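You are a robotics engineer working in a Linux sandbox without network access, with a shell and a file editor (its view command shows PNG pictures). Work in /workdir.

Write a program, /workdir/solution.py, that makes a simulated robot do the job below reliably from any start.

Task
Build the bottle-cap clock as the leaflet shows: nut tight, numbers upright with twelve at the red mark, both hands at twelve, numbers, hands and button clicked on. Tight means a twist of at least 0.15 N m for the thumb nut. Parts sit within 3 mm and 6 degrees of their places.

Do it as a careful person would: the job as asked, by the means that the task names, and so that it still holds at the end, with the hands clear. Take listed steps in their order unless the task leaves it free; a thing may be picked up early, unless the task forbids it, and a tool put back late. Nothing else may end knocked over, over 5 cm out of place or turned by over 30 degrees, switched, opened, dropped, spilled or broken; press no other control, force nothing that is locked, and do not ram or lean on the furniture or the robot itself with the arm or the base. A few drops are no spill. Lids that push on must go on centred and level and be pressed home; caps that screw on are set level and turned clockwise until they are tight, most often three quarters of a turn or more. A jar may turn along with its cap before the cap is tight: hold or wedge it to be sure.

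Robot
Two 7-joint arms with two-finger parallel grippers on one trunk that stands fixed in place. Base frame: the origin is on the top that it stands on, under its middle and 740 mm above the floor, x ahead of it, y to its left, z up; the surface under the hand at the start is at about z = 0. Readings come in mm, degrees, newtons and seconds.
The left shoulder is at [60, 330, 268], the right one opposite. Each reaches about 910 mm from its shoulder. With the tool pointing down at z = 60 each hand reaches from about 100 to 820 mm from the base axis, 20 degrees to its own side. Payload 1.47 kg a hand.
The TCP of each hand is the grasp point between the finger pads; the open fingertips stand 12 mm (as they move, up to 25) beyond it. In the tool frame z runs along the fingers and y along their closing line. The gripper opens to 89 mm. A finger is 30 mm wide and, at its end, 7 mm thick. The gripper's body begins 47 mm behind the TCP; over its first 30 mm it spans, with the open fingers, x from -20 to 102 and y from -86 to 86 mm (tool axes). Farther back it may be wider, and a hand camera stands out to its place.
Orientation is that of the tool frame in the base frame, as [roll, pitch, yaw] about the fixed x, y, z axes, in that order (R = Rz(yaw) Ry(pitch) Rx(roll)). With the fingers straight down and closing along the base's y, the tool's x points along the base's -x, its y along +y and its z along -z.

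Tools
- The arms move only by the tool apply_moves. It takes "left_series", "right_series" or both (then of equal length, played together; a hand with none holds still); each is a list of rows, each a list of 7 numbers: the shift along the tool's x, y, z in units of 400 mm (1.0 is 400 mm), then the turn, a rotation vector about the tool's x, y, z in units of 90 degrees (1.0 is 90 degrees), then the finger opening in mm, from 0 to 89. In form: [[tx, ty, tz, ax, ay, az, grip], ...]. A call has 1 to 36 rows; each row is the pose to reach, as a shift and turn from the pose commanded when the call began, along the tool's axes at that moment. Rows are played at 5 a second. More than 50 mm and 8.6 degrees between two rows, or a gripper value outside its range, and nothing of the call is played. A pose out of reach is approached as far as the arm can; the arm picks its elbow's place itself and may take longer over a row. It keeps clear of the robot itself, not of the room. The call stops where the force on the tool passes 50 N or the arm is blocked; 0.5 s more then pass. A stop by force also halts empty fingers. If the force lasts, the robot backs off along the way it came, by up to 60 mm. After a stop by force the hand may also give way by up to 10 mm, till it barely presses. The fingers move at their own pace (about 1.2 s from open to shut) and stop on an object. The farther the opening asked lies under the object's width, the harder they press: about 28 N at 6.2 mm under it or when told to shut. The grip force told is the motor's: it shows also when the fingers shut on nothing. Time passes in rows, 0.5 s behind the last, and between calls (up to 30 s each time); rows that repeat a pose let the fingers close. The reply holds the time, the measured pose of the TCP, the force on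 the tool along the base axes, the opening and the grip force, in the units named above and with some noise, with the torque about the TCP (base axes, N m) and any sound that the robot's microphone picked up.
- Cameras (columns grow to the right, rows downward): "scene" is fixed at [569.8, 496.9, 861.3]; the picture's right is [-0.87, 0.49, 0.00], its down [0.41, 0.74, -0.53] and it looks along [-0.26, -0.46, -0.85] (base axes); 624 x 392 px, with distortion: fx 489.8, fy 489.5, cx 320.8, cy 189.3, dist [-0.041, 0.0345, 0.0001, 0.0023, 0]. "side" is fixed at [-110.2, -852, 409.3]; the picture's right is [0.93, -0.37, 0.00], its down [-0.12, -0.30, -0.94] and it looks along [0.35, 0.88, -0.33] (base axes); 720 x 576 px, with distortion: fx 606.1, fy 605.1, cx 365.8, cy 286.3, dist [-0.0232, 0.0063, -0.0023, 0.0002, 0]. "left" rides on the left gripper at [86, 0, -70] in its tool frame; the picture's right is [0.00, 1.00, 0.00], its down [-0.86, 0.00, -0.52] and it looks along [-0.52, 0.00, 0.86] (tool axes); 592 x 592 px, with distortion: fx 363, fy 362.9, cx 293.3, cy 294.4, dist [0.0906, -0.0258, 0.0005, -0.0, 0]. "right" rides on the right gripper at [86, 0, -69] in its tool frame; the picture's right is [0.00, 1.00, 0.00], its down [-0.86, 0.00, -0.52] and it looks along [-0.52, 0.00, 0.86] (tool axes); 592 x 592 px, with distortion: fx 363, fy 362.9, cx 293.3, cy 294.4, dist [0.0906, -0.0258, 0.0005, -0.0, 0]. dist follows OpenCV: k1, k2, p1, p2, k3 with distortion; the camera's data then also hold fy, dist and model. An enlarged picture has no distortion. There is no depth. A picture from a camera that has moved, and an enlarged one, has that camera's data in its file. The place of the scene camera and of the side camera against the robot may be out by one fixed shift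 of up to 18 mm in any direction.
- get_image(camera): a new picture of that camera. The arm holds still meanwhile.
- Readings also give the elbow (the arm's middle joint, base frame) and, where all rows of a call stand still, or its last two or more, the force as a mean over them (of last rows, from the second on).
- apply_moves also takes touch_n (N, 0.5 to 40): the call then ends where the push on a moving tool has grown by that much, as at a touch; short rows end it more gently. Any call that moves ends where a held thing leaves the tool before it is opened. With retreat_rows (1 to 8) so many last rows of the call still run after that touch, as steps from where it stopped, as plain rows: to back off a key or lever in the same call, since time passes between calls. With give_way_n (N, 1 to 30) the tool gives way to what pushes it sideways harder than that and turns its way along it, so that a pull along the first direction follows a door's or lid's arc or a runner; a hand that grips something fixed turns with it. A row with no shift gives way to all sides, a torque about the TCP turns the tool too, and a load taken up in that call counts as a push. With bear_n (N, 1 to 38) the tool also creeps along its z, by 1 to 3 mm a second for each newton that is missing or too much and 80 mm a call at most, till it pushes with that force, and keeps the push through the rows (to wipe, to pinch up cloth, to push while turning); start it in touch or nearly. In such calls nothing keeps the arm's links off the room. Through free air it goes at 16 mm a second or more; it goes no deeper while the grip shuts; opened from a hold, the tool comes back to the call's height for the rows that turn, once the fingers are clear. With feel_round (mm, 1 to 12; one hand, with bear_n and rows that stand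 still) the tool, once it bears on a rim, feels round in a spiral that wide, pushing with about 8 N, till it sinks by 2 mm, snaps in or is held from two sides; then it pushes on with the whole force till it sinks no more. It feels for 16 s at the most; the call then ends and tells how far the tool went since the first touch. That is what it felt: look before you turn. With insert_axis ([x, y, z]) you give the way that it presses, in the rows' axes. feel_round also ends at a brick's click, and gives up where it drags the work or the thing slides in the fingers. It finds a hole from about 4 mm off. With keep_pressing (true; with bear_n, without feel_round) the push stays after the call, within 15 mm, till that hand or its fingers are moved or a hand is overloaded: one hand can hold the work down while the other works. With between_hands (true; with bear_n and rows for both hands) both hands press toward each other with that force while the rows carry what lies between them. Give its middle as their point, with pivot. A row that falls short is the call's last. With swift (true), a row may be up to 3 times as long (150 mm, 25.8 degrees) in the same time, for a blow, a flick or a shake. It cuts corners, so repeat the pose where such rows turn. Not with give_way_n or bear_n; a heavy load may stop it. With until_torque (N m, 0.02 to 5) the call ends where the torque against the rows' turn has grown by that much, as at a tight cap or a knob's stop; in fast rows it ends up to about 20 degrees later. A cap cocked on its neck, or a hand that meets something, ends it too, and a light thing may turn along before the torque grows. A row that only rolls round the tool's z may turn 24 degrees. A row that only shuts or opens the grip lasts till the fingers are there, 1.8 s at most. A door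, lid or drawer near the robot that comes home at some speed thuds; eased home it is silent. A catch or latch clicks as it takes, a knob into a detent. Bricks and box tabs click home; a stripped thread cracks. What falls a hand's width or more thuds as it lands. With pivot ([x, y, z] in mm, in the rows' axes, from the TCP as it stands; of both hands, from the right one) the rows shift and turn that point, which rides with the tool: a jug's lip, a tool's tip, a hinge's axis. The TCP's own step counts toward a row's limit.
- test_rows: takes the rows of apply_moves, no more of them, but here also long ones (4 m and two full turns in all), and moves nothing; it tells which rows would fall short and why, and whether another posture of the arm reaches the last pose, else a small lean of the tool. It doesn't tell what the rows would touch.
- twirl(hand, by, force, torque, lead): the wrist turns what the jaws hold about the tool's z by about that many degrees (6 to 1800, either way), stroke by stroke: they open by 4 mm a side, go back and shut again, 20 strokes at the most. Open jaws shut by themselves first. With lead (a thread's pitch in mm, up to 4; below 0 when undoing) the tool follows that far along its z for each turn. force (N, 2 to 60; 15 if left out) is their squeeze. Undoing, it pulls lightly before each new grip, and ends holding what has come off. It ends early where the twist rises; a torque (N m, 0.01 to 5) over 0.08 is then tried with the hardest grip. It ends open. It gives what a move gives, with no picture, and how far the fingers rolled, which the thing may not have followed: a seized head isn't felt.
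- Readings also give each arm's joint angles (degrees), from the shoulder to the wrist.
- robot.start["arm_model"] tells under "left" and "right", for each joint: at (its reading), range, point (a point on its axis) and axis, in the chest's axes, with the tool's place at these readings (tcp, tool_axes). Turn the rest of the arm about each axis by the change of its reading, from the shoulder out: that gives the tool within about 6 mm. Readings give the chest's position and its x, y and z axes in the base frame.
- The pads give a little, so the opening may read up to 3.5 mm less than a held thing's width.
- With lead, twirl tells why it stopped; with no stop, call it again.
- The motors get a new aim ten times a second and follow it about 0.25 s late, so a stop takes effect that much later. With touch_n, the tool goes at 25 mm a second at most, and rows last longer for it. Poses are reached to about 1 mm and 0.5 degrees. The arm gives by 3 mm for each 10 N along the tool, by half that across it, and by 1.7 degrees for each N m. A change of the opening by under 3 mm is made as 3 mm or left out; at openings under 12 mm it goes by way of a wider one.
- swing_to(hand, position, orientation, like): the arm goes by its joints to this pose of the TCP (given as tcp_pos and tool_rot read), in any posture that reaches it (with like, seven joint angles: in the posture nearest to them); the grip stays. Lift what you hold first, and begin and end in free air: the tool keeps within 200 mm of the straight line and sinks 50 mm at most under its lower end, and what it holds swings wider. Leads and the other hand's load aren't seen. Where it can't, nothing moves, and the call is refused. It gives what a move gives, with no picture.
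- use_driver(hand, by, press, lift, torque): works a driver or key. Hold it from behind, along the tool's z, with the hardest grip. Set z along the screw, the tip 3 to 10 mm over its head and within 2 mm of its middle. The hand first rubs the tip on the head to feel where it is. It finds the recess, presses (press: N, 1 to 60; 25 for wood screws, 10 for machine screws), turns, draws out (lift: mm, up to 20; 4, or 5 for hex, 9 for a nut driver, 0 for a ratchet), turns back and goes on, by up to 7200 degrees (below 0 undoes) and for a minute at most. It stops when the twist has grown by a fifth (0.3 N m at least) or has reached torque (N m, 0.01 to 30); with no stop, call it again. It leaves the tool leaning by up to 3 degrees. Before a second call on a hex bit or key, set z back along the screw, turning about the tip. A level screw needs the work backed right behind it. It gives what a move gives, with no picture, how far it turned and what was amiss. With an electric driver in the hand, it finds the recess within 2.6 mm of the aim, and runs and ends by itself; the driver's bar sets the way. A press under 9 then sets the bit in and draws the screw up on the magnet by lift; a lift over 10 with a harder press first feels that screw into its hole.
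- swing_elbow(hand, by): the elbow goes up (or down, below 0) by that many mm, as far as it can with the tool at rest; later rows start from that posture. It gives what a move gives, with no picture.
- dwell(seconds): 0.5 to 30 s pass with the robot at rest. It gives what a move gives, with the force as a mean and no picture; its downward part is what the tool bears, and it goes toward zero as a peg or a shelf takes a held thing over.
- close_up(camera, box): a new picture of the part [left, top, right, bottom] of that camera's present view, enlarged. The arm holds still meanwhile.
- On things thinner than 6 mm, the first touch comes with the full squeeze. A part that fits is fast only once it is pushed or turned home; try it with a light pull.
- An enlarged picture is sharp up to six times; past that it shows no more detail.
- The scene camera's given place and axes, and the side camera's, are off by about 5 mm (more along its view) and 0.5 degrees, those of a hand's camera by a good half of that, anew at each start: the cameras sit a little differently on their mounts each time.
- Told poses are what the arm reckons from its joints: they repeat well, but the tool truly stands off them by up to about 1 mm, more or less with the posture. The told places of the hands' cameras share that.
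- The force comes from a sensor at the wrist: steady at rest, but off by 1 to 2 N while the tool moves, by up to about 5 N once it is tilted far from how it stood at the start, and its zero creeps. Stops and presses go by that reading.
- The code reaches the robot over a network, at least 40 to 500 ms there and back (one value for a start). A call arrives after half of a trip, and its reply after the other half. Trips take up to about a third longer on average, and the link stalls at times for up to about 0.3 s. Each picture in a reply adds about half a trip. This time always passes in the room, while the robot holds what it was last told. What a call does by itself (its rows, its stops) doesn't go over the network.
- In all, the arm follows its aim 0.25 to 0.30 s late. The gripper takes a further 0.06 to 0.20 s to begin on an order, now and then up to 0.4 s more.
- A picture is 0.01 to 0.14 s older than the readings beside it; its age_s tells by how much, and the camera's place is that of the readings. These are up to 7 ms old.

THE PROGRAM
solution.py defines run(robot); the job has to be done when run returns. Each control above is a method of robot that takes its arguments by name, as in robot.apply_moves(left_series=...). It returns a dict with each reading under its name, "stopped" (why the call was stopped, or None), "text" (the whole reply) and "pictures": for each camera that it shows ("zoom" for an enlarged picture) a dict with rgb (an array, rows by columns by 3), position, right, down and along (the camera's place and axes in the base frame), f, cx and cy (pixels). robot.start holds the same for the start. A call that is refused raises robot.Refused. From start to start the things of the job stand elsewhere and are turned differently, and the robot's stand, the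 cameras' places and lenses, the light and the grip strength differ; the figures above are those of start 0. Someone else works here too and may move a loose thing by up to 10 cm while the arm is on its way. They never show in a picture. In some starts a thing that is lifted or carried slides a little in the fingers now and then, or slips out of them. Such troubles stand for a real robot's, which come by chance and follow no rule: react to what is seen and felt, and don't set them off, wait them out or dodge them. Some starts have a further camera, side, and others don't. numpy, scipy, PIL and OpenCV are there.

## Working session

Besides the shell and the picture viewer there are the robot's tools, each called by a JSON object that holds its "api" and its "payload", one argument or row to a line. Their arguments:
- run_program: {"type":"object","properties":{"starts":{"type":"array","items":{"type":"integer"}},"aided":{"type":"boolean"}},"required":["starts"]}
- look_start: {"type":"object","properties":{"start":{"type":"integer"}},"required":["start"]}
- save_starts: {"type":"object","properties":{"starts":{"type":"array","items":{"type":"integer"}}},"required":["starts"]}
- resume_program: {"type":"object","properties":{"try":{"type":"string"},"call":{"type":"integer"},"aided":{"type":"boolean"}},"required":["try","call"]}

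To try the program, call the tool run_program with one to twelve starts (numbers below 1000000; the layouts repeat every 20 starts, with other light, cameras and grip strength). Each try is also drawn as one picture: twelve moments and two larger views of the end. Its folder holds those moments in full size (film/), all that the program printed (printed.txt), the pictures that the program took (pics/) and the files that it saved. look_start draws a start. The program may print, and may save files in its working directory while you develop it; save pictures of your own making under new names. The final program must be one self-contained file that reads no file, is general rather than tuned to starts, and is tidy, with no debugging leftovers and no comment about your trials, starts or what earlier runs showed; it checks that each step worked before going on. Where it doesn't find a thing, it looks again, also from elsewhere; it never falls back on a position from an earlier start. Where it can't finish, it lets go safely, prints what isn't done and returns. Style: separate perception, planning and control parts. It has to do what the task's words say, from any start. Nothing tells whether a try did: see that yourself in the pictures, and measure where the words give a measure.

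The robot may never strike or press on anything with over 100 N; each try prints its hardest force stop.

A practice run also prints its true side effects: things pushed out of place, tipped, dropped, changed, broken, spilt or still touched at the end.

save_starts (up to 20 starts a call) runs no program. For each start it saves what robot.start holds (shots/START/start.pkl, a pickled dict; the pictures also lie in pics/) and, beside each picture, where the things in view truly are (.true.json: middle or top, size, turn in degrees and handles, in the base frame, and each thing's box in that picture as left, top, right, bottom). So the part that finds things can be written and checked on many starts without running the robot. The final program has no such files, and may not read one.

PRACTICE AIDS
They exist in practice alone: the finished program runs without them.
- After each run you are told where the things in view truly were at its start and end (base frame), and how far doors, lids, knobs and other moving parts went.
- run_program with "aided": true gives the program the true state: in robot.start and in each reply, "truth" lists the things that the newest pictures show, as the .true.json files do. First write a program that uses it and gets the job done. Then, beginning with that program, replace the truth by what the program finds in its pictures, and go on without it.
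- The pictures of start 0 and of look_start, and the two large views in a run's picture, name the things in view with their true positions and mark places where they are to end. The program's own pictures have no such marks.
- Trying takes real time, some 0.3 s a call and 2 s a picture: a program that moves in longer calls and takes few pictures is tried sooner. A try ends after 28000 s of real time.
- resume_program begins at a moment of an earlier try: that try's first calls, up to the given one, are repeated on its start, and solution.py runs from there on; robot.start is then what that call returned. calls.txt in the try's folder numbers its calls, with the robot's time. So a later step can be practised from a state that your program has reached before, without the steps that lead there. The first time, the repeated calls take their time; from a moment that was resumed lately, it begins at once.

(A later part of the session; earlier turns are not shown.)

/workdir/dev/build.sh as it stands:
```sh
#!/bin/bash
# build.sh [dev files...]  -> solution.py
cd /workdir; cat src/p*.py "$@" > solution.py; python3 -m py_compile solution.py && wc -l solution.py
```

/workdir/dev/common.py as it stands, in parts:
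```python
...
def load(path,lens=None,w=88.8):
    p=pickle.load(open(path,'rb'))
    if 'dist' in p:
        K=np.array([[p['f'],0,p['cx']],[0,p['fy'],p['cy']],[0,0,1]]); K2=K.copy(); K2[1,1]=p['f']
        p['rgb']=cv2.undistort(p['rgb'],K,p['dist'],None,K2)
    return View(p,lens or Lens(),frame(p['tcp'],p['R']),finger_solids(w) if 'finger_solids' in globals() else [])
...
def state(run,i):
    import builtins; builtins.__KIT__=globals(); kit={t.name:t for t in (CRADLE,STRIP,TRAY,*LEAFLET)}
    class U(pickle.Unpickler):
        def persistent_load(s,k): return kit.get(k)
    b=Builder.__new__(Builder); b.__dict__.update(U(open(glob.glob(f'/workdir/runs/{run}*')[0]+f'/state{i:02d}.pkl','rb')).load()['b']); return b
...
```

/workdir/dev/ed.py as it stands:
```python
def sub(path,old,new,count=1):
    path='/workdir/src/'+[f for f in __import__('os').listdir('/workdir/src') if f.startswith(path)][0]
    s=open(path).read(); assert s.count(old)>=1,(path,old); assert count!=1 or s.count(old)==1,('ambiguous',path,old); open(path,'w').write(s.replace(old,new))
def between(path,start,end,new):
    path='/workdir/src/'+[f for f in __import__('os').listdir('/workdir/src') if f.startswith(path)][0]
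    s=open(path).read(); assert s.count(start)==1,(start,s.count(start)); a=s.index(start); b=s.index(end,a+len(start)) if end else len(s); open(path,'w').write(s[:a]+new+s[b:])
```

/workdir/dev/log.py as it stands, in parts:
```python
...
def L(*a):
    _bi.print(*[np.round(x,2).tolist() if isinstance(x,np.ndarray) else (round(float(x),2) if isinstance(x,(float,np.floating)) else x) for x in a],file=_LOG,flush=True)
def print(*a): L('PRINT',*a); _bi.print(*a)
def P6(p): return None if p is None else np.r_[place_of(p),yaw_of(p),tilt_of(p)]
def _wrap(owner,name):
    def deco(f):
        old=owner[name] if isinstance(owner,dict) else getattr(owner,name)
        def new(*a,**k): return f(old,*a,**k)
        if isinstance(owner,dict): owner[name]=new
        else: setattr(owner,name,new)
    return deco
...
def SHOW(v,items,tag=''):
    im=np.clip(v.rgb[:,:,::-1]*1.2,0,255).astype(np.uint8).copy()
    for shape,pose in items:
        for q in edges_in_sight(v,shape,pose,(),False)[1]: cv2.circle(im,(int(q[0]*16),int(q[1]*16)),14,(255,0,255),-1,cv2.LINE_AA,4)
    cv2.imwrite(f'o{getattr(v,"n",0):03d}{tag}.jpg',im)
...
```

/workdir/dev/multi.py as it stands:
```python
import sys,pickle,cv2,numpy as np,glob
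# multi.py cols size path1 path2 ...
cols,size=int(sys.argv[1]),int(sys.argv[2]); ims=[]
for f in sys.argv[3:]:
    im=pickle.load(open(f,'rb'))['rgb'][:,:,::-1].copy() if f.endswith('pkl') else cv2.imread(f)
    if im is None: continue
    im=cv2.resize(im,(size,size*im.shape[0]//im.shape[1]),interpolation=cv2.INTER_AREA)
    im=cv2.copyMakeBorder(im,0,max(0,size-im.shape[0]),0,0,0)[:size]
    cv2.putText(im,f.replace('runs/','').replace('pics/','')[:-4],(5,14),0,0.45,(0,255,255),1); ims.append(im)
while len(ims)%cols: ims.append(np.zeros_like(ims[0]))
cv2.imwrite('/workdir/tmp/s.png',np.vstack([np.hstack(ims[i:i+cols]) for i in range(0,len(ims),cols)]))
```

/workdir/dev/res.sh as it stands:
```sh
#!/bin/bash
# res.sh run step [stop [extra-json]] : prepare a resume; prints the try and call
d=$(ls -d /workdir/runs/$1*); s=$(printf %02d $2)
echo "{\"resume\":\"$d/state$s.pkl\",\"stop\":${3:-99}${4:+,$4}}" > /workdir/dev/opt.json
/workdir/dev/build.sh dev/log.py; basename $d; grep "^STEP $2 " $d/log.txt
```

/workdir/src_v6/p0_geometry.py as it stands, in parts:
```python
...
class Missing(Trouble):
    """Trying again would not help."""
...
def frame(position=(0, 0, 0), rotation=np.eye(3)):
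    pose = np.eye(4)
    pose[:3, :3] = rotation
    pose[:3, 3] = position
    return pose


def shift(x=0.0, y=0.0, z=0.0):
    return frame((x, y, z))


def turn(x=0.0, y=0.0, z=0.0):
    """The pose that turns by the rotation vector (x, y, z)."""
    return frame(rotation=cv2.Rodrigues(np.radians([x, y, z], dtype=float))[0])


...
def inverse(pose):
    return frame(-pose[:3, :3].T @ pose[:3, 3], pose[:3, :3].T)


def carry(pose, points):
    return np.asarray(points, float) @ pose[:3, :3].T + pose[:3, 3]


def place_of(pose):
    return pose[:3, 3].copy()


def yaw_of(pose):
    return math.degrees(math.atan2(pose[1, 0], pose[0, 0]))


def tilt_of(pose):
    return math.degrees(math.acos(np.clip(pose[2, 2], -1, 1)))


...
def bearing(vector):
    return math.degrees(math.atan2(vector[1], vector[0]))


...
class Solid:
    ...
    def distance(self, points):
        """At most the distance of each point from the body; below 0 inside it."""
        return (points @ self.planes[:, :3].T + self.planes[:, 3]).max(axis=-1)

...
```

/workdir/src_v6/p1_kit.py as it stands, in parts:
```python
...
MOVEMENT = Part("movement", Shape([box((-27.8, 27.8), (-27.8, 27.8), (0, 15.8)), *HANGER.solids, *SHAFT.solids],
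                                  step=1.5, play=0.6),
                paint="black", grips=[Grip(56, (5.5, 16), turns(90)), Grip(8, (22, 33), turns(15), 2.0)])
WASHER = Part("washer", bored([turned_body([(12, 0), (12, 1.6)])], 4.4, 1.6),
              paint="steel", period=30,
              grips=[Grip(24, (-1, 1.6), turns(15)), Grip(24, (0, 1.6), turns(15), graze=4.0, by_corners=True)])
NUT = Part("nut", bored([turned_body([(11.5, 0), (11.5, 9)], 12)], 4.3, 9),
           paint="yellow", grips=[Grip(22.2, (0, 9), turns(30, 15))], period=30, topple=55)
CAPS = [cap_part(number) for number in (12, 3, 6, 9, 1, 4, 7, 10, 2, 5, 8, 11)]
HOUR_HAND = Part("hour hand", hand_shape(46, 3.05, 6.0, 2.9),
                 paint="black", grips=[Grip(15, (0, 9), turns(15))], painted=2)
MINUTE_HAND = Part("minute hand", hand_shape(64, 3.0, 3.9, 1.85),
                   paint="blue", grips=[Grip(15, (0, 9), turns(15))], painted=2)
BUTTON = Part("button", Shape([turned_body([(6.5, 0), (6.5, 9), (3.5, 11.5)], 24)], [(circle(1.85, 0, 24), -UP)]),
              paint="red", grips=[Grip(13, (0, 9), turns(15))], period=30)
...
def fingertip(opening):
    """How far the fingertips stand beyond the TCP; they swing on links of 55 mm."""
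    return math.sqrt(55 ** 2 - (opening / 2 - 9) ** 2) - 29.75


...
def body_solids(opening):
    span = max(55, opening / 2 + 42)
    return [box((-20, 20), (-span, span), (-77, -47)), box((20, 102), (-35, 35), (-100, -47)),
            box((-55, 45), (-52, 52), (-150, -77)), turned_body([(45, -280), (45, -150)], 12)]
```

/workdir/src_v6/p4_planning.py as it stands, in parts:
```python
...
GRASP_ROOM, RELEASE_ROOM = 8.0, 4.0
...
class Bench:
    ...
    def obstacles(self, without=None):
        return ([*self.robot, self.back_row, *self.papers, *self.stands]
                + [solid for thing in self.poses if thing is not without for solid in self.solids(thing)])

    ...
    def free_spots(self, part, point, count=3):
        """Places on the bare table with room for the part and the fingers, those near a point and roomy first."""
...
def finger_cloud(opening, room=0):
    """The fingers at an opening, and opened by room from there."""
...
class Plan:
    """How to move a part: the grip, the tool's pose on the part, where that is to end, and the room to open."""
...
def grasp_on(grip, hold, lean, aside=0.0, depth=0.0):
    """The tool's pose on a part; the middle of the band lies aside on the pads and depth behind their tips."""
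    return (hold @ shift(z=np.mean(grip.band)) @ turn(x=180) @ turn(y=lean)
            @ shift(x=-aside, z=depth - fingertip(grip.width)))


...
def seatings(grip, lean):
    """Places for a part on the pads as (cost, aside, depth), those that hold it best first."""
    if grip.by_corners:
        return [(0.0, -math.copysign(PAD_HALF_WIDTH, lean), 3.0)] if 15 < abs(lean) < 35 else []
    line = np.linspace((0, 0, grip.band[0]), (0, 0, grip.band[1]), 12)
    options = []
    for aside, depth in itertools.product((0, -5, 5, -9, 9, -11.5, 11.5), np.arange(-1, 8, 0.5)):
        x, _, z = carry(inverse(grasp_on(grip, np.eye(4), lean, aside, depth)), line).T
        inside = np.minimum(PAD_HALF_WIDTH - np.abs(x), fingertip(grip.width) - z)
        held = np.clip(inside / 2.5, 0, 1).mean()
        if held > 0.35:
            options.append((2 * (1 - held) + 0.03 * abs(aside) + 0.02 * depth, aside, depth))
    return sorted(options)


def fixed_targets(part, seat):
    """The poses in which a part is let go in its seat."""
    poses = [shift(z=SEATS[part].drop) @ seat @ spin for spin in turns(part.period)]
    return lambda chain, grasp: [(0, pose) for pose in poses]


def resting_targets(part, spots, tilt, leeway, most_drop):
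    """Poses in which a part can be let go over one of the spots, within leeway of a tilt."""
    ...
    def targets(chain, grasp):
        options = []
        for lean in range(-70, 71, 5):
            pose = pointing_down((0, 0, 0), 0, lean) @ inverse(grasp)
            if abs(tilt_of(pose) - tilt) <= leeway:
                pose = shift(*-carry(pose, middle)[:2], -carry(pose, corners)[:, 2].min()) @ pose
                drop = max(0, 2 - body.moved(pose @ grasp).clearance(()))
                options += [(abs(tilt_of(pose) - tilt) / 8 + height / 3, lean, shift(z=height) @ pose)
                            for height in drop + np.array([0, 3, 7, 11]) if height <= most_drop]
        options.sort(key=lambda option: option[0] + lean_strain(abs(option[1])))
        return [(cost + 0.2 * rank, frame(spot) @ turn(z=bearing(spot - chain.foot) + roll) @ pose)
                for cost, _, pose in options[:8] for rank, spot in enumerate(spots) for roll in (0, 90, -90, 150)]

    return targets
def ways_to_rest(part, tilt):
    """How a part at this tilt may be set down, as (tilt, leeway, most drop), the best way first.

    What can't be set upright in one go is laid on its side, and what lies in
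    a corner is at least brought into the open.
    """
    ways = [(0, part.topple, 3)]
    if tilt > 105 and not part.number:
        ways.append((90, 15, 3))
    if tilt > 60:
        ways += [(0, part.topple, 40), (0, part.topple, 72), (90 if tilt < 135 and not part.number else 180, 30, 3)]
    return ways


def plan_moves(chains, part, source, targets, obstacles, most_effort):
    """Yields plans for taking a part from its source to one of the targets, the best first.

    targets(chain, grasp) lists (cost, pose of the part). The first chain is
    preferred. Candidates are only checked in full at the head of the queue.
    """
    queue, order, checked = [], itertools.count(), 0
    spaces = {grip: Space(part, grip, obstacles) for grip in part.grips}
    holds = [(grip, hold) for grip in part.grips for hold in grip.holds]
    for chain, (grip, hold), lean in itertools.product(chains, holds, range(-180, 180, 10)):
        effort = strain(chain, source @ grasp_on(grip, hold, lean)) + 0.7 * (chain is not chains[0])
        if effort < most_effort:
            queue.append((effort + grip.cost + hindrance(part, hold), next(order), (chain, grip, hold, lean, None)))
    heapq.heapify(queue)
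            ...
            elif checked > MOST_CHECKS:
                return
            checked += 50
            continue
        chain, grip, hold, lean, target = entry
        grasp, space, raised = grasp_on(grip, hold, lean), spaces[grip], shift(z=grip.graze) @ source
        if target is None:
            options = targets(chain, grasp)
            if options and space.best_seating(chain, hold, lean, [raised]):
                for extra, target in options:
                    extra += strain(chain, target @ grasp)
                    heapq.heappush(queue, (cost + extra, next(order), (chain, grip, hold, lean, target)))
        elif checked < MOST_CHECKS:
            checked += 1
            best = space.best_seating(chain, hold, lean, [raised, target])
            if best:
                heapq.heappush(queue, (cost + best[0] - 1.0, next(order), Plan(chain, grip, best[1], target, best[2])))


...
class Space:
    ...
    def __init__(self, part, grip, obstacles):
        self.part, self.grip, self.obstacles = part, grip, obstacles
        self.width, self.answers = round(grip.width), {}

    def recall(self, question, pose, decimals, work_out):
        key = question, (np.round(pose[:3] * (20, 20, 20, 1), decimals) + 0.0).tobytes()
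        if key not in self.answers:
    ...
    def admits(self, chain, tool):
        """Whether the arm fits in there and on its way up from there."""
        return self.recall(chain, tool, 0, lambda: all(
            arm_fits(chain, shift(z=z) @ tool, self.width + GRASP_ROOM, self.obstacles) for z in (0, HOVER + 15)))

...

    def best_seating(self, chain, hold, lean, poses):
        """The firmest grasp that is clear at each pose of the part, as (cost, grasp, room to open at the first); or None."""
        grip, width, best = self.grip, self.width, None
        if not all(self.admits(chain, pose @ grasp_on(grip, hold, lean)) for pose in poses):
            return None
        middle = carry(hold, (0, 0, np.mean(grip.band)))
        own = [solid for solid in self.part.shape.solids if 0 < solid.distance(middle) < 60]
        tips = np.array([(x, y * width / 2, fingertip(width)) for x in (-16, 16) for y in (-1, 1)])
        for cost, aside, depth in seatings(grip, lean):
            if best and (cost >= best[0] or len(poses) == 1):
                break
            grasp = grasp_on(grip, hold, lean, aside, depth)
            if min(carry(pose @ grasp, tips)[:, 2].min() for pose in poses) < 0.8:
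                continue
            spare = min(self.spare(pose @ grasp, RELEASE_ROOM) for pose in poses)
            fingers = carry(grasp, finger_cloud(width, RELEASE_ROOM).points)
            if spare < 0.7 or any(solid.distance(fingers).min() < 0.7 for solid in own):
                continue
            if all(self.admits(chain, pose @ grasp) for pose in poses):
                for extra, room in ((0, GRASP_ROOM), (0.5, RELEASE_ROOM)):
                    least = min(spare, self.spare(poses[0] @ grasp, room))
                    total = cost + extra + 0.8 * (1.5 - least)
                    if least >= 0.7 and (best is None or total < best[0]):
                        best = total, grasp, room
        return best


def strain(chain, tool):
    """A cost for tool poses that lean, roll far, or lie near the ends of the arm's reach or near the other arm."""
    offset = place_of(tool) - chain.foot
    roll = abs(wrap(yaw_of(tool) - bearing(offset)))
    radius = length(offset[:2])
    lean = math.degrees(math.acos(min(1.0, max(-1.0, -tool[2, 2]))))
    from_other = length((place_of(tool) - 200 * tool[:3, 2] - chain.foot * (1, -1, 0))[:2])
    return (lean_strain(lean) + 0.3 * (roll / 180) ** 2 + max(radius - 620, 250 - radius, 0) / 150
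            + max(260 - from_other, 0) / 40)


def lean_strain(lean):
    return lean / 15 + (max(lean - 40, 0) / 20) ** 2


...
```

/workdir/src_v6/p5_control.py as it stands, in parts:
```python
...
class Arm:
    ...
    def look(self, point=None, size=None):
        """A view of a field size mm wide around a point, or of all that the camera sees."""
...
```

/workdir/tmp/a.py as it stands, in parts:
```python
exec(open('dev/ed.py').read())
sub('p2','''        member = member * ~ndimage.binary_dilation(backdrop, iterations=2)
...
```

```bash
cd /workdir && python3 - <<'E'
exec(open('dev/ed.py').read())
sub('p4','return lambda chain, grasp: [(0, pose) for pose in poses]','return lambda chain, grasp: [(0, pose, 0) for pose in poses]')
sub('p4','''                options += [(abs(tilt_of(pose) - tilt) / 8 + height / 3, lean, shift(z=height) @ pose)
                            for height in drop + np.array([0, 3, 7, 11]) if height <= most_drop]
        options.sort(key=lambda option: option[0] + lean_strain(abs(option[1])))
        return [(cost + 0.2 * rank, frame(spot) @ turn(z=bearing(spot - chain.foot) + roll) @ pose)
                for cost, _, pose in options[:8] for rank, spot in enumerate(spots) for roll in (0, 90, -90, 150)]
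''','''                if drop <= most_drop:
                    options.append((abs(tilt_of(pose) - tilt) / 8 + drop / 3, lean, shift(z=drop) @ pose, most_drop - drop))
        options.sort(key=lambda option: option[0] + lean_strain(abs(option[1])))
        return [(cost + 0.2 * rank, frame(spot) @ turn(z=bearing(spot - chain.foot) + roll) @ pose, slack)
                for cost, _, pose, slack in options[:5] for rank, spot in enumerate(spots) for roll in (0, 90, -90, 150)]
''')
sub('p4','''        ways.append((90, 15, 3))
''','''        ways.append((90, 12, 14))
''')
sub('p4','''    targets(chain, grasp) lists (cost, pose of the part). The first chain is
    preferred. Candidates are only checked in full at the head of the queue.
''','''    targets(chain, grasp) lists (cost, pose of the part, how much higher it may be let go).
    The first chain is preferred. Candidates are only checked in full at the head of the queue.
''')
sub('p4','''            if options and space.best_seating(chain, hold, lean, [raised]):
                for extra, target in options:
                    extra += strain(chain, target @ grasp)
''','''            if options and space.best_seating(chain, hold, lean, raised):
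                for extra, *target in options:
                    extra += strain(chain, target[0] @ grasp)
''')
sub('p4','''            best = space.best_seating(chain, hold, lean, [raised, target])
            if best:
                heapq.heappush(queue, (cost + best[0] - 1.0, next(order), Plan(chain, grip, best[1], target, best[2])))
''','''            best = space.best_seating(chain, hold, lean, raised, *target)
            if best:
                heapq.heappush(queue, (cost + best[0] - 1.0, next(order), best[1]))
''')
between('p4','    def best_seating(self','def strain(chain, tool):','''    def shortfall(self, tool):
        """By how much the hand has to be raised to keep clear of the table."""
        return max(0.0, *(margin - carry(tool, points)[:, 2].min() for points, margin in ((self.tips, 1), (self.body, 9))))

    def best_seating(self, chain, hold, lean, source, target=None, slack=0.0):
        """The plan with the firmest grasp that is clear at the source and at the target, with its cost; or None."""
        grip, best, ends = self.grip, None, [source] + [target] * (target is not None)
        if not all(self.admits(chain, pose @ grasp_on(grip, hold, lean)) for pose in ends):
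            return None
        middle = carry(hold, (0, 0, np.mean(grip.band)))
        own = [solid for solid in self.part.shape.solids if 0 < solid.distance(middle) < 60]
        for cost, aside, depth in seatings(grip, lean):
            if best and (cost >= best[0] or target is None):
                break
            grasp = grasp_on(grip, hold, lean, aside, depth)
            rise = self.shortfall(ends[-1] @ grasp)
            if rise > slack or self.shortfall(source @ grasp) > 0 or (best and cost + rise / 3 >= best[0]):
                continue
            poses = [*ends[:-1], shift(z=rise + 0.5 * bool(rise)) @ ends[-1]]
            spare = min(self.spare(pose @ grasp, RELEASE_ROOM) for pose in poses)
            fingers = carry(grasp, finger_cloud(self.width, RELEASE_ROOM).points)
            if spare < 0.7 or any(solid.distance(fingers).min() < 0.7 for solid in own):
                continue
            if all(self.admits(chain, pose @ grasp) for pose in poses):
                for extra, room in ((0, GRASP_ROOM), (0.5, RELEASE_ROOM)):
                    least = min(spare, self.spare(source @ grasp, room))
                    total = cost + extra + rise / 3 + 0.8 * (1.5 - least)
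                    if least >= 0.7 and (best is None or total < best[0]):
                        best = total, Plan(chain, grip, grasp, poses[-1], room)
        return best


''')
sub('p4','''        self.width, self.answers = round(grip.width), {}
''','''        self.width, self.answers = round(grip.width), {}
        self.tips = np.array([(x, y * self.width / 2, fingertip(self.width)) for x in (-16, 16) for y in (-1, 1)])
        self.body = np.vstack([solid.corners for solid in body_solids(self.width + GRASP_ROOM)])
''')
E
sed -n '/def best_seating/,/^def strain/p' src/p4* | tail -8
cat > tmp/t1.py <<'E'
exec(open('/workdir/dev/common.py').read())
import time
b=state('046_start106',20); bench=b.bench
tl=lambda p: np.r_[place_of(p),yaw_of(p),180-tilt_of(p)].round(1)
for part in (BUTTON,NUT,HOUR_HAND,MINUTE_HAND,CAPS[0],MOVEMENT,WASHER):
 old=bench.poses.get(part)
 for tilt,ax in ((180,'x'),(140,'x'),(90,'x'),(60,'x'),(25,'y')):
  if tilt==140 and part is not BUTTON: continue
  src=turn(z=20)@turn(**{ax:tilt}); src=frame((330,-200,-carry(src,part.corners)[:,2].min()))@src; bench.poses[part]=src
  spots=bench.free_spots(part,place_of(src)); t=time.time()
  for way in ways_to_rest(part,tilt):
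    plan=next(plan_moves(b.chains,part,src,resting_targets(part,spots,*way),bench.obstacles(part),5),None)
    if plan:
        print(part.name,tilt,way,tl(src@plan.grasp),tl(plan.target@plan.grasp),'tilt',round(tilt_of(plan.target)),'drop',carry(plan.target,part.corners)[:,2].min().round(1),place_of(inverse(plan.grasp)),round(time.time()-t,1)); break
  else: print(part.name,tilt,'none',time.time()-t)
 del bench.poses[part]
E
python3 tmp/t1.py
```

```text
                    least = min(spare, self.spare(source @ grasp, room))
                    total = cost + extra + rise / 3 + 0.8 * (1.5 - least)
                    if least >= 0.7 and (best is None or total < best[0]):
                        best = total, Plan(chain, grip, grasp, poses[-1], room)
        return best


def strain(chain, tool):
button 180 (90, 12, 14) [ 327.7 -212.9   29.8   80.    50. ] [ 349.3 -190.7   31.3   25.7   30. ] tilt 100 drop 7.3 [-5.55  0.   21.8 ] 7.4
button 140 (90, 12, 14) [ 333.7 -210.2   31.2  110.    40. ] [ 342.7 -193.9   29.1   25.7   10. ] tilt 90 drop 1.3 [-4.57 -0.   22.41] 2.9
button 90 (0, 35.0, 3) [ 335.2 -214.3   30.5  110.    50. ] [ 344.5 -193.    29.1   25.7   10. ] tilt 30 drop 0.6 [-8.61 -0.   27.14] 3.7
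button 60 (0, 35.0, 3) [ 336.6 -218.2   29.2  -70.    10. ] [ 333.8 -207.9   30.6  115.7   45. ] tilt 5 drop 0.7 [-14.95  -0.    26.59] 5.7
button 25 (0, 35.0, 3) [ 330.8 -199.7   31.8   20.    25. ] [ 319.6 -205.    26.7   25.7    0. ] tilt 0 drop 0.0 [11.5  -0.   26.69] 2.2
nut 180 (90, 12, 14) [ 332.4 -201.1   32.1  -25.    30. ] [ 341.6 -224.1   30.   115.7   50. ] tilt 100 drop 10.8 [ 9.25  0.   21.31] 3.7
nut 90 (0, 55, 3) [ 341.1 -212.2   34.7   92.9   51.6] [ 345.5 -192.5   30.    25.7   15. ] tilt 25 drop 1.3 [-8.61 -0.   27.16] 4.5
nut 60 (0, 55, 3) [ 338.6 -212.    35.2   87.8   50.4] [ 342.1 -194.2   28.    25.7    5. ] tilt 5 drop 0.9 [-10.72  -0.    27.14] 3.7
nut 25 (0, 55, 3) [ 332.  -202.5   33.3   36.5   25. ] [ 319.6 -205.    26.7   25.7    0. ] tilt 0 drop 0.5 [11.5  -0.   26.21] 0.8
hour hand 180 (90, 12, 14) [ 322.9 -200.6   30.8    5.    40. ] [ 335.9 -223.8   53.3  -64.3   45. ] tilt 95 drop 0.0 [-8.61 -0.   21.28] 4.4
hour hand 90 none 8.160322427749634
hour hand 60 (0, 35.0, 3) [ 335.6 -215.3   30.9  110.    50. ] [ 331.6 -177.9   28.    25.7    5. ] tilt 5 drop 0.0 [-8.22 -0.   28.16] 5.7
hour hand 25 (0, 35.0, 3) [ 340.2 -196.3   42.6   20.    25. ] [ 312.7 -208.3   26.7   25.7    0. ] tilt 0 drop 1.0 [ 0.   -0.   25.73] 1.3
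minute hand 180 (90, 12, 14) [ 322.9 -200.6   30.8    5.    40. ] [ 356.9 -195.2   68.9   25.7   50. ] tilt 90 drop 0.0 [-8.61 -0.   21.28] 4.6
minute hand 90 none 8.160561561584473
minute hand 60 (0, 35.0, 3) [ 335.6 -215.3   30.9  110.    50. ] [ 327.7 -169.8   28.    25.7    5. ] tilt 5 drop 0.0 [-8.22 -0.   28.16] 5.6
minute hand 25 (0, 35.0, 3) [ 340.2 -196.3   50.2   20.    25. ] [ 304.5 -212.3   26.7   25.7    0. ] tilt 0 drop 1.0 [ 0.   -0.   25.73] 1.2
cap 12 180 (0, 67, 72) [ 328.1 -210.7   28.6   80.    50. ] [ 341.9 -224.7   82.1  -64.3   65. ] tilt 65 drop 67.2 [-9.78  0.   22.39] 3.3
cap 12 90 (0, 67, 3) [ 337.2 -219.7   30.1  -70.    30. ] [ 334.1 -208.4   30.4  115.7   45. ] tilt 15 drop 2.4 [-10.95  -0.    22.97] 3.1
cap 12 60 (0, 67, 3) [ 336.4 -217.6   28.8  110.    50. ] [ 331.8 -199.1   27.7   25.7    5. ] tilt 5 drop 2.3 [ 0.39 -0.   24.06] 5.0
cap 12 25 (0, 67, 3) [ 340.2 -196.3   29.8   20.    25. ] [ 330.  -200.    26.4   25.7    0. ] tilt 0 drop 0.8 [ 0.   -0.   25.59] 1.6
movement 180 (90, 12, 14) [ 339.3 -196.6   59.    20.    40. ] [ 335.5 -309.5   37.7  100.5   50. ] tilt 90 drop 0.0 [-6.91 -0.    7.13] 13.3
movement 90 (0, 35.0, 3) [ 340.2 -228.    32.1  110.    50. ] [ 342.6 -198.6   32.5  -64.3   35. ] tilt 5 drop 0.0 [15.91 -0.   25.6 ] 4.3
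movement 60 (0, 35.0, 3) [ 338.7 -224.    39.6  110.    30. ] [ 325.4 -188.9   29.9   25.7   30. ] tilt 0 drop -0.0 [14.38 -0.   26.17] 2.1
movement 25 (0, 35.0, 3) [ 340.  -196.4   44.7   20.    25. ] [ 319.2 -205.2   25.1   25.7    0. ] tilt 0 drop 0.0 [ 0.   -0.   25.11] 0.3
washer 180 none 15.589964628219604
washer 90 (0, 35.0, 3) [ 335.7 -215.7   30.7  -70.    20. ] [ 333.6 -207.4   31.1  115.7   40. ] tilt 30 drop 1.3 [-9.28 -0.   23.27] 4.0
washer 60 (0, 35.0, 3) [ 334.  -211.1   32.   110.    50. ] [ 338.2 -196.1   26.7   25.7    0. ] tilt 10 drop 1.6 [-8.95 -0.   22.96] 6.8
washer 25 (0, 35.0, 3) [ 346.2 -194.1   26.6   20.     5. ] [ 337.9 -196.2   30.    25.7   15. ] tilt 5 drop 2.8 [-15.27  -0.    22.92] 3.5
```

```bash
cd /workdir && python3 - <<'E'
exec(open('dev/ed.py').read())
sub('p4','(0, -5, 5, -9, 9, -11.5, 11.5)','(0, -5, 5, -9, 9, -11.5, 11.5, -14, 14)')
E
sed -i 's/for part in (BUTTON,NUT,HOUR_HAND,MINUTE_HAND,CAPS\[0\],MOVEMENT,WASHER)/for part in (BUTTON,NUT,HOUR_HAND)/' tmp/t1.py; python3 tmp/t1.py; cd runs/046_start114; python3 ../../dev/multi.py 3 480 o014.jpg o015.jpg o021.jpg o027.jpg o037.jpg o041.jpg
```

```text
button 180 (90, 12, 14) [ 327.7 -212.9   29.8   80.    50. ] [ 349.3 -190.7   31.3   25.7   30. ] tilt 100 drop 7.3 [-5.55  0.   21.8 ] 7.2
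button 140 (90, 12, 14) [ 333.7 -210.2   31.2  110.    40. ] [ 342.7 -193.9   29.1   25.7   10. ] tilt 90 drop 1.3 [-4.57 -0.   22.41] 2.9
button 90 (0, 35.0, 3) [ 335.2 -214.3   30.5  110.    50. ] [ 344.5 -193.    29.1   25.7   10. ] tilt 30 drop 0.6 [-8.61 -0.   27.14] 3.8
button 60 (0, 35.0, 3) [ 336.6 -218.2   29.2  -70.    10. ] [ 333.8 -207.9   30.6  115.7   45. ] tilt 5 drop 0.7 [-14.95  -0.    26.59] 5.8
button 25 (0, 35.0, 3) [ 330.8 -199.7   31.8   20.    25. ] [ 319.6 -205.    26.7   25.7    0. ] tilt 0 drop 0.0 [11.5  -0.   26.69] 2.1
nut 180 (90, 12, 14) [ 330.9 -209.9   31.1   95.    50. ] [ 352.1 -189.4   31.3   25.7   30. ] tilt 100 drop 5.2 [-10.55  -0.    21.82] 4.1
nut 90 (0, 55, 3) [ 341.1 -212.2   34.7   92.9   51.6] [ 345.5 -192.5   30.    25.7   15. ] tilt 25 drop 1.3 [-8.61 -0.   27.16] 4.8
nut 60 (0, 55, 3) [ 338.6 -212.    35.2   87.8   50.4] [ 342.1 -194.2   28.    25.7    5. ] tilt 5 drop 0.9 [-10.72  -0.    27.14] 3.8
nut 25 (0, 55, 3) [ 332.  -202.5   33.3   36.5   25. ] [ 319.6 -205.    26.7   25.7    0. ] tilt 0 drop 0.5 [11.5  -0.   26.21] 0.8
hour hand 180 (90, 12, 14) [ 325.5 -200.4   31.7    5.    40. ] [ 336.4 -224.7   50.9  -64.3   45. ] tilt 95 drop 0.0 [-11.11  -0.    20.28] 4.3
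hour hand 90 (0, 35.0, 3) [ 336.3 -217.4   30.2  -70.     0. ] [ 351.9 -201.2   32.5  115.7   55. ] tilt 35 drop -0.0 [-18.5   -0.    22.73] 1.6
hour hand 60 (0, 35.0, 3) [ 335.6 -215.3   30.9  110.    50. ] [ 331.6 -177.9   28.    25.7    5. ] tilt 5 drop 0.0 [-8.22 -0.   28.16] 6.2
hour hand 25 (0, 35.0, 3) [ 340.2 -196.3   42.6   20.    25. ] [ 312.7 -208.3   26.7   25.7    0. ] tilt 0 drop 1.0 [ 0.   -0.   25.73] 1.3
```

View /workdir/tmp/s.png

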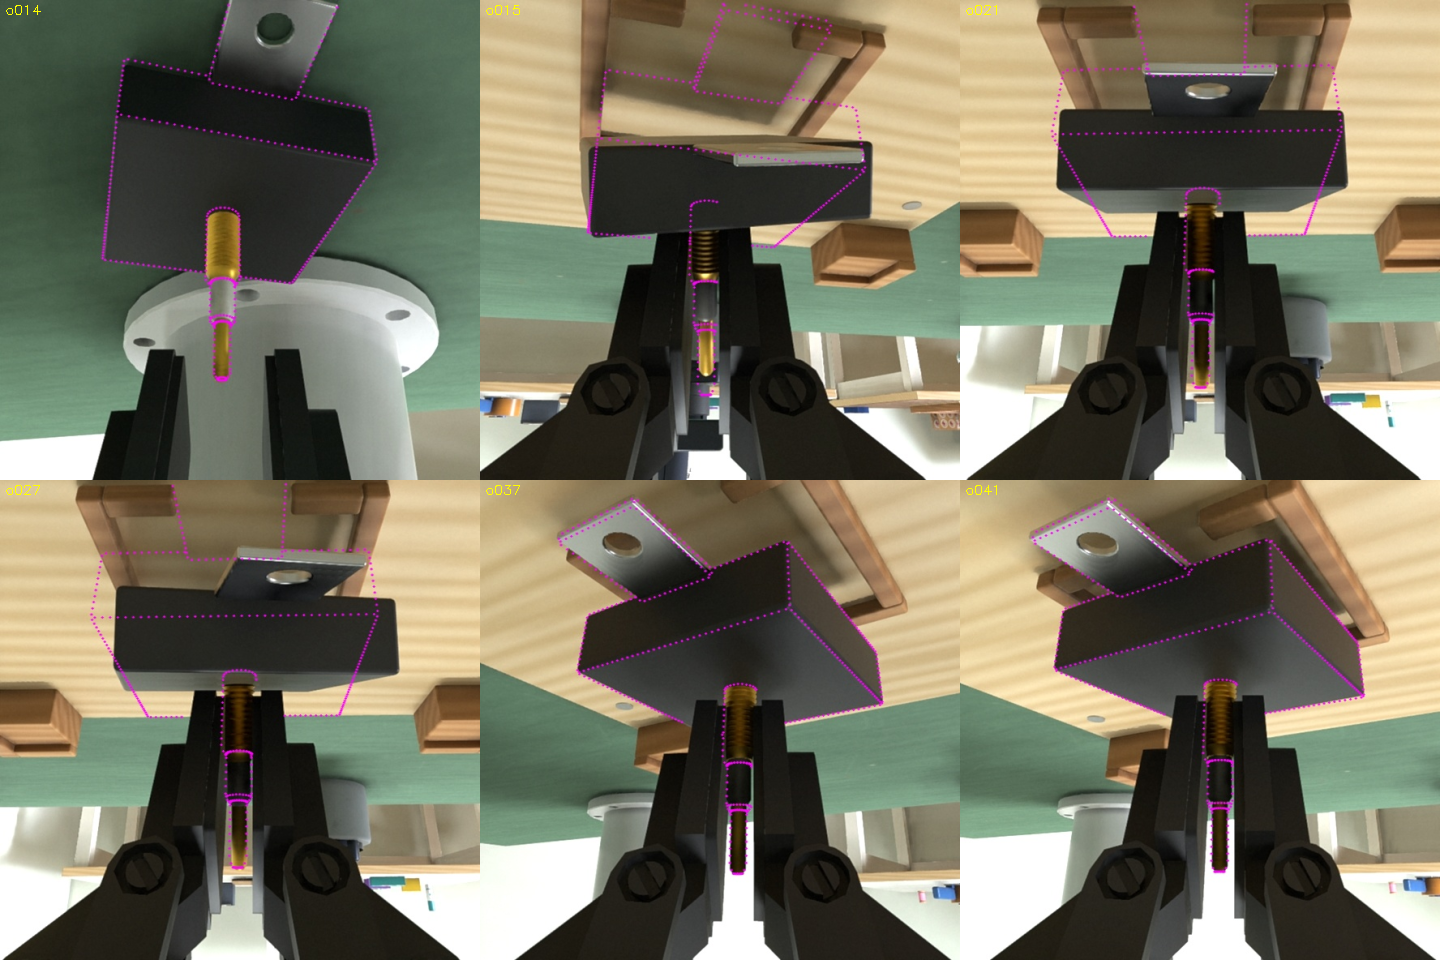

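```bash
cd /workdir && awk '/^STEP 1 /,/^STEP 2 /' runs/046_start114/log.txt | grep -A16 "^ > take movement" | cut -c1-250 | head -75
```

```text
 > take movement
    l #50 90.6 [169.0, 321.4, 81.6, -14.3, 29.9] w 16.4 F [-0.2, -0.5, 0.9]
    view 14 l #51
  refine movement v [14] [164.33, 322.48, 0.23, -29.76, 0.0] d [0.63, -0.04, 0.09, 0.0, 0.0, -0.32] shown 0.82
    l #52 91.8 [169.4, 321.3, 66.7, -14.8, 30.0] w 16.4 F [-0.4, -0.6, 0.7]
    l #53 93.8 [169.6, 321.1, 47.1, -14.8, 30.0] w 16.4 F [-0.4, -0.6, 0.7]
    l #54 95.5 [169.6, 321.1, 47.0, -14.8, 30.0] w 7.1 F [-0.4, -0.7, 0.8]
    l #56 97.6 [169.8, 321.3, 60.5, -14.8, 30.0] w 7.1 F [-0.4, -0.5, 0.1]
 > insert movement
    l #58 102.1 [349.3, 52.1, 77.6, 14.4, 30.0] w 7.1 F [-1.3, 0.1, -0.3]
 > check_load
    view 15 l #59
  held movement v 15 [346.0, 50.38, 31.39, -1.19, 1.03] tool d [0.87, 0.86, -1.14, 0.16, 1.03, 0.52] shown 0.43
PRINT Setback: the movement does not sit in the fingers as it was taken.
 > let_go
    l #60 103.6 [349.2, 52.2, 77.7, 14.4, 30.0] w 7.1 F [-1.2, 0.1, -0.4]
    l #62 105.0 [349.4, 51.7, 100.3, 14.4, 30.0] w 7.1 F [-1.4, 0.0, -0.4]
--
 > take movement
    l #93 148.4 [173.6, 315.8, 81.8, -28.0, 30.1] w 16.1 F [0.3, -0.8, 1.1]
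    view 20 l #94
  refine movement v [20] [168.43, 318.58, 0.25, -27.82, 0.0] d [-1.11, -0.37, -0.08, 0.0, 0.0, 0.04] shown 0.81
    l #95 149.7 [173.0, 315.8, 66.3, -28.0, 30.1] w 16.1 F [0.4, -1.0, 1.0]
    l #96 151.7 [172.8, 315.7, 47.0, -28.0, 30.1] w 16.1 F [0.2, -0.7, 1.1]
    l #97 153.3 [172.9, 315.7, 47.0, -27.5, 30.1] w 7.8 F [0.3, -0.9, 1.2]
    l #99 154.7 [173.0, 315.9, 60.8, -27.5, 30.1] w 7.8 F [0.5, -0.9, 0.2]
 > insert movement
    l #101 158.6 [349.8, 50.2, 78.1, -0.8, 30.2] w 7.8 F [-1.1, -0.3, 0.2]
 > check_load
    view 21 l #102
  held movement v 21 [350.87, 48.47, 30.58, 0.48, 1.32] tool d [6.27, 1.87, -2.86, -1.02, -0.97, -0.57] shown 0.51
PRINT Setback: the movement does not sit in the fingers as it was taken.
 > let_go
    l #103 160.4 [349.7, 50.2, 78.0, -0.8, 30.2] w 7.8 F [-1.0, -0.4, 0.1]
    l #105 161.7 [349.8, 50.1, 100.2, -0.8, 30.2] w 7.8 F [-0.8, -0.4, 0.0]
--
 > take movement
    l #132 203.7 [175.8, 312.6, 82.1, -34.1, 30.1] w 16.4 F [0.2, -1.0, 1.2]
    view 26 l #133
  refine movement v [26] [169.84, 315.98, -0.15, -34.16, 0.0] d [-1.39, -0.37, -0.55, 0.0, 0.0, 0.02] shown 0.84
    l #134 205.0 [173.6, 312.9, 66.3, -34.1, 30.0] w 16.4 F [0.3, -0.7, 1.2]
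    l #135 207.0 [174.6, 312.7, 46.6, -34.1, 30.0] w 16.4 F [0.6, -1.0, 1.2]
    l #136 208.8 [174.4, 312.7, 46.3, -34.1, 30.1] w 7.8 F [0.3, -1.1, 1.3]
    l #138 210.2 [174.2, 312.9, 60.8, -34.1, 30.0] w 7.8 F [0.2, -0.8, 0.4]
 > insert movement
    l #140 214.2 [349.9, 50.1, 78.4, -0.8, 29.9] w 7.8 F [-1.4, 0.1, 0.2]
 > check_load
    view 27 l #141
  held movement v 27 [349.69, 48.99, 30.79, -0.3, 0.6] tool d [5.4, 0.91, -2.18, -0.33, -0.55, -0.29] shown 0.47
PRINT Setback: the movement does not sit in the fingers as it was taken.
 > let_go
    l #142 216.3 [349.9, 50.2, 78.3, -0.8, 29.9] w 7.8 F [-1.2, 0.0, 0.2]
    l #144 217.7 [350.3, 50.7, 100.2, -0.8, 29.9] w 7.8 F [-1.3, -0.2, 0.3]
--
 > take movement
    l #189 297.5 [154.5, 255.3, 84.0, -65.4, 30.1] w 15.5 F [1.2, -1.5, 1.4]
    view 36 l #190
  refine movement v [36] [152.66, 255.81, 0.11, -34.85, 0.0] d [0.05, -0.25, -0.6, 0.0, 0.0, 0.49] shown 0.81
    l #191 299.0 [154.5, 253.8, 68.5, -64.8, 30.0] w 15.5 F [1.3, -1.4, 1.3]
    l #192 301.0 [154.5, 254.5, 48.4, -64.8, 30.0] w 15.5 F [1.1, -1.4, 1.1]
    l #193 302.4 [154.4, 254.5, 48.3, -64.8, 30.0] w 7.8 F [1.2, -1.4, 1.1]
    l #195 303.8 [153.8, 254.5, 63.0, -64.8, 30.0] w 7.8 F [1.4, -1.5, 0.7]
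 > insert movement
    l #197 308.2 [348.0, 51.5, 79.3, -30.5, 30.1] w 7.8 F [0.0, -1.2, 0.7]
 > check_load
    view 37 l #198
  held movement v 37 [344.46, 52.43, 31.33, -0.82, 0.59] tool d [-1.65, -0.17, 0.71, -0.39, 0.64, 0.36] shown 0.8
    view 38 l #199
  agree cradle [38] [344.03, 49.67, 0.29, -0.54, 0.29] 0.87
    l #200 310.7 [349.0, 48.9, 66.8, -30.0, 30.2] w 7.8 F [-0.1, -0.9, 0.5]
    l #201 312.0 [348.5, 49.1, 64.8, -29.8, 30.8] w 7.8 F [-0.1, -0.7, 0.8] stopped in row 4 (left hand): TOUCH
```

```bash
cd /workdir && cat > tmp/exp.py <<'E'

@_wrap(Arm,'follow')
def _(old,self,way,pace=40.0):
    if self.load and len(way)>3:
        L('WAY',[P6(p).round().tolist() for p in way])
        for p in way:
            old(self,[p],pace); L('   torque',np.array(self.reply['left_torque'])*100,self.angles); v=self.look(); SHOW(v,[(self.load.part.shape,self.tool@self.load.hold)])
        raise Missing('done')
    return old(self,way,pace)
E
dev/res.sh 046_start114 1 2; dev/build.sh dev/log.py tmp/exp.py
```

```text
2876 solution.py
046_start114
STEP 1 movement after call 18 real 19
2885 solution.py
```

{"api": "resume_program", "payload": {
  "try": "046_start114",
  "call": 18
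}}

```text
start 114: the program ran to its end; ended at 132 s after 104 calls; force stops 0; side effects: clock movement is still touched; picture: runs/047_start114/film.png
truly, at the start (base frame, mm): clock movement middle [175.0, 318.0, 29.0], turned -119.0 degrees; clock face board middle [433.0, 294.0, 42.0], turned -74.0 degrees; steel washer middle [457.0, -120.0, 21.0], turned -88.0 degrees; number cap middle [252.0, -161.0, 26.0], turned -102.0 degrees; number cap middle [231.0, -208.0, 26.0], turned -139.0 degrees; number cap middle [210.0, -256.0, 26.0], turned -109.0 degrees; number cap middle [189.0, -303.0, 26.0], turned -84.0 degrees; number cap middle [300.0, -182.0, 26.0], turned -124.0 degrees; number cap middle [278.0, -230.0, 26.0], turned -96.0 degrees; number cap middle [257.0, -277.0, 26.0], turned -146.0 degrees; number cap middle [236.0, -325.0, 26.0], turned -106.0 degrees; number cap middle [347.0, -203.0, 26.0], turned -129.0 degrees; number cap middle [326.0, -251.0, 26.0], turned -90.0 degrees; number cap middle [305.0, -298.0, 26.0], turned -120.0 degrees; number cap middle [284.0, -346.0, 26.0], turned -79.0 degrees; thumb nut middle [496.0, -136.0, 15.0], turned 167.0 degrees
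truly, at the end (base frame, mm): clock movement middle [322.0, 219.0, 249.0], turned -88.0 degrees; clock face board middle [433.0, 294.0, 42.0], turned -74.0 degrees; steel washer middle [457.0, -120.0, 21.0], turned -88.0 degrees; number cap middle [252.0, -161.0, 26.0], turned -102.0 degrees; number cap middle [231.0, -208.0, 26.0], turned -139.0 degrees; number cap middle [210.0, -256.0, 26.0], turned -109.0 degrees; number cap middle [189.0, -303.0, 26.0], turned -84.0 degrees; number cap middle [300.0, -182.0, 26.0], turned -124.0 degrees; number cap middle [278.0, -230.0, 26.0], turned -96.0 degrees; number cap middle [257.0, -277.0, 26.0], turned -146.0 degrees; number cap middle [236.0, -325.0, 26.0], turned -106.0 degrees; number cap middle [347.0, -203.0, 26.0], turned -129.0 degrees; number cap middle [326.0, -251.0, 26.0], turned -90.0 degrees; number cap middle [305.0, -298.0, 26.0], turned -120.0 degrees; number cap middle [284.0, -346.0, 26.0], turned -79.0 degrees; thumb nut middle [496.0, -136.0, 15.0], turned 167.0 degrees
Giving up: done.
While clearing the hands: done.
While clearing the hands: done.
Not fitted: movement, board, washer, nut, cap 12, cap 3, cap 6, cap 9, cap 1, cap 4, cap 7, cap 10, cap 2, cap 5, cap 8, cap 11, hour hand, minute hand, button.
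```

```bash
cd /workdir && grep -A60 "^ > take movement" runs/047*/log.txt | cut -c1-420
```

```text
 > take movement
    l #50 86.1 [167.9, 321.4, 81.9, -13.8, 29.9] w 16.4 F [-0.3, -0.4, 0.7]
    view 9 l #51
  refine movement v [9] [162.51, 323.09, 0.47, -29.02, 0.0] d [-0.9, 0.19, -0.62, 0.0, 0.0, 0.08] shown 0.82
    l #52 87.3 [167.7, 321.2, 66.7, -13.9, 29.9] w 16.4 F [-0.4, -0.4, 0.7]
    l #53 89.3 [167.5, 321.5, 46.8, -13.9, 29.9] w 16.4 F [-0.2, -0.4, 1.0]
    l #54 91.0 [167.5, 321.5, 46.8, -13.9, 29.9] w 7.1 F [-0.3, -0.6, 0.8]
    cannot play [167.53, 321.78, 60.92, -14.0, 150.02] left hand would fall short: row 1: the arm would meet the robot's body; short by 6.0 mm and 0.0 degrees; no clear posture reaches the last pose from here
    l #57 92.6 [182.4, 321.7, 60.9, -13.9, 29.9] w 7.1 F [-0.6, -0.8, -0.1]
 > insert movement
WAY [[183.0, 322.0, 73.0, -14.0, 150.0], [205.0, 312.0, 78.0, -11.0, 152.0], [226.0, 299.0, 78.0, -9.0, 153.0], [247.0, 284.0, 97.0, -7.0, 154.0], [266.0, 266.0, 97.0, -4.0, 155.0], [284.0, 246.0, 97.0, -2.0, 155.0], [300.0, 224.0, 97.0, 0.0, 155.0], [314.0, 199.0, 97.0, 3.0, 155.0], [326.0, 173.0, 97.0, 5.0, 155.0], [335.0, 145.0, 97.0, 7.0, 154.0], [343.0, 115.0, 97.0, 10.0, 153.0], [347.0, 84.0, 97.0, 12.0, 152.0]
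    l #59 94.0 [182.8, 321.5, 73.3, -13.9, 29.9] w 7.1 F [-0.4, -0.6, 0.2]
   torque [6.0, -10.0, -5.0] [21.9, -28.2, -15.1, 170.4, -9.8, 67.5, 2.7]
    view 10 l #60
    l #61 95.2 [204.7, 311.2, 77.9, -11.7, 28.5] w 7.1 F [-0.5, -0.2, 0.0]
   torque [2.0, -9.0, -2.0] [22.9, -24.9, -14.8, 166.9, -7.6, 66.1, 4.0]
    view 11 l #62
    l #63 96.4 [226.5, 298.6, 78.1, -8.9, 27.2] w 7.1 F [-0.7, -0.5, 0.0]
   torque [6.0, -13.0, -4.0] [24.1, -20.7, -14.1, 163.5, -5.1, 64.0, 6.2]
    view 12 l #64
    l #65 97.5 [246.8, 283.7, 97.6, -6.6, 26.2] w 7.1 F [-0.7, -0.3, 0.0]
   torque [4.0, -12.0, -3.0] [24.9, -20.1, -13.2, 158.9, -2.6, 66.9, 8.3]
    view 13 l #66
    l #67 98.7 [266.3, 266.4, 97.4, -4.5, 25.5] w 7.1 F [-0.6, -0.3, 0.1]
   torque [4.0, -11.0, -2.0] [26.1, -16.0, -12.7, 155.5, 0.6, 65.3, 9.7]
    view 14 l #68
    l #69 99.9 [283.6, 245.9, 96.6, -1.9, 25.0] w 7.1 F [-0.7, -0.2, -0.1]
   torque [2.0, -11.0, -1.0] [27.3, -12.1, -11.7, 152.0, 3.8, 64.1, 12.1]
    view 15 l #70
    l #71 101.1 [300.0, 224.0, 97.3, 0.3, 24.9] w 7.1 F [-0.7, -0.2, -0.1]
   torque [2.0, -13.0, 0.0] [28.5, -8.1, -10.6, 148.1, 6.8, 63.7, 14.3]
    view 16 l #72
    l #73 102.3 [314.0, 199.6, 96.9, 2.8, 24.9] w 7.1 F [-0.8, 0.0, -0.4]
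   torque [0.0, -11.0, 0.0] [29.6, -4.5, -9.4, 144.4, 10.0, 63.4, 16.9]
    view 17 l #74
    l #75 103.5 [325.3, 173.4, 97.7, 4.7, 25.5] w 7.1 F [-1.1, 0.1, -0.3]
   torque [-1.0, -15.0, 2.0] [30.7, -0.8, -8.1, 140.4, 13.1, 63.7, 19.1]
    view 18 l #76
    l #77 104.7 [335.4, 145.3, 98.1, 7.3, 26.1] w 7.1 F [-1.0, -0.2, -0.1]
   torque [4.0, -16.0, 0.0] [31.6, 2.6, -6.8, 136.5, 16.4, 63.9, 22.0]
    view 19 l #78
    l #79 105.9 [342.9, 115.6, 97.4, 9.8, 27.1] w 7.1 F [-1.3, 0.0, -0.3]
   torque [1.0, -19.0, 1.0] [32.7, 6.3, -5.4, 132.3, 19.0, 64.5, 25.5]
    view 20 l #80
    l #81 107.1 [347.6, 84.1, 97.4, 12.2, 28.5] w 7.1 F [-1.6, 0.0, -0.4]
   torque [1.0, -22.0, 3.0] [33.7, 10.0, -3.9, 127.9, 21.7, 65.5, 29.0]
    view 21 l #82
    l #83 108.4 [348.9, 50.9, 79.2, 14.6, 29.8] w 7.1 F [-1.8, -0.2, -0.4]
   torque [2.0, -24.0, 3.0] [38.6, 15.6, -5.8, 124.1, 25.6, 64.2, 31.1]
    view 22 l #84
    l #85 109.6 [348.9, 52.2, 77.9, 14.6, 29.8] w 7.1 F [-1.7, 0.0, -0.1]
   torque [0.0, -25.0, 4.0] [38.5, 15.7, -5.8, 124.2, 25.6, 64.1, 31.0]
    view 23 l #86
PRINT Giving up: done.
 > let_go
    l #87 110.8 [348.9, 52.1, 78.0, 14.6, 29.8] w 7.1 F [-1.7, 0.2, -0.1]
    l #89 112.1 [349.8, 51.7, 99.9, 14.7, 30.1] w 7.1 F [-1.5, 0.2, -0.2]
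    cannot play [167.5, 321.5, 81.8, -13.9, 150.1] left hand would fall short: row 13: the arm would meet the robot's body; short by 3.0 mm and 0.0 degrees; no clear posture reaches the last pose from here
WAY [[349.0, 52.0, 100.0, 15.0, 150.0], [343.0, 80.0, 78.0, 15.0, 150.0], [336.0, 107.0, 100.0, 15.0, 150.0], [326.0, 132.0, 100.0, 15.0, 150.0], [315.0, 157.0, 100.0, 15.0, 150.0], [302.0, 180.0, 100.0, 15.0, 150.0], [288.0, 202.0, 100.0, 15.0, 150.0], [272.0, 222.0, 100.0, 15.0, 150.0], [255.0, 241.0, 100.0, 15.0, 150.0], [255.0, 241.0, 81.0, 15.0, 150.0]]
    l #92 113.5 [349.8, 51.8, 99.5, 14.7, 30.1] w 7.1 F [-1.4, 0.3, -0.3]
   torque [-3.0, -20.0, 4.0] [38.3, 13.5, -6.0, 123.1, 24.8, 67.4, 32.4]
```

```bash
cd /workdir && ls runs/046_start114 | grep -v "^[vo][0-9]" | tr '\n' ' '; sed -n 55,60p runs/046_start114/calls.txt | cut -c1-1500; ls runs/046_start114/film
```

```text
calls.txt film film.png log.txt pics printed.txt solution.py state00.pkl state01.pkl state02.pkl state03.pkl state04.pkl state05.pkl state06.pkl state07.pkl state08.pkl state09.pkl state10.pkl state11.pkl state12.pkl state13.pkl state14.pkl state15.pkl state16.pkl state17.pkl state18.pkl state19.pkl state20.pkl state21.pkl 55 95.6 s test_rows
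56 97.6 s apply_moves
57 97.9 s test_rows
58 102.1 s apply_moves
59 102.2 s close_up
60 103.6 s dwell
00_0s.png
01_41s.png
02_96s.png
03_137s.png
04_199s.png
05_283s.png
06_443s.png
07_615s.png
08_846s.png
09_988s.png
10_1217s.png
11_1409s.png
```

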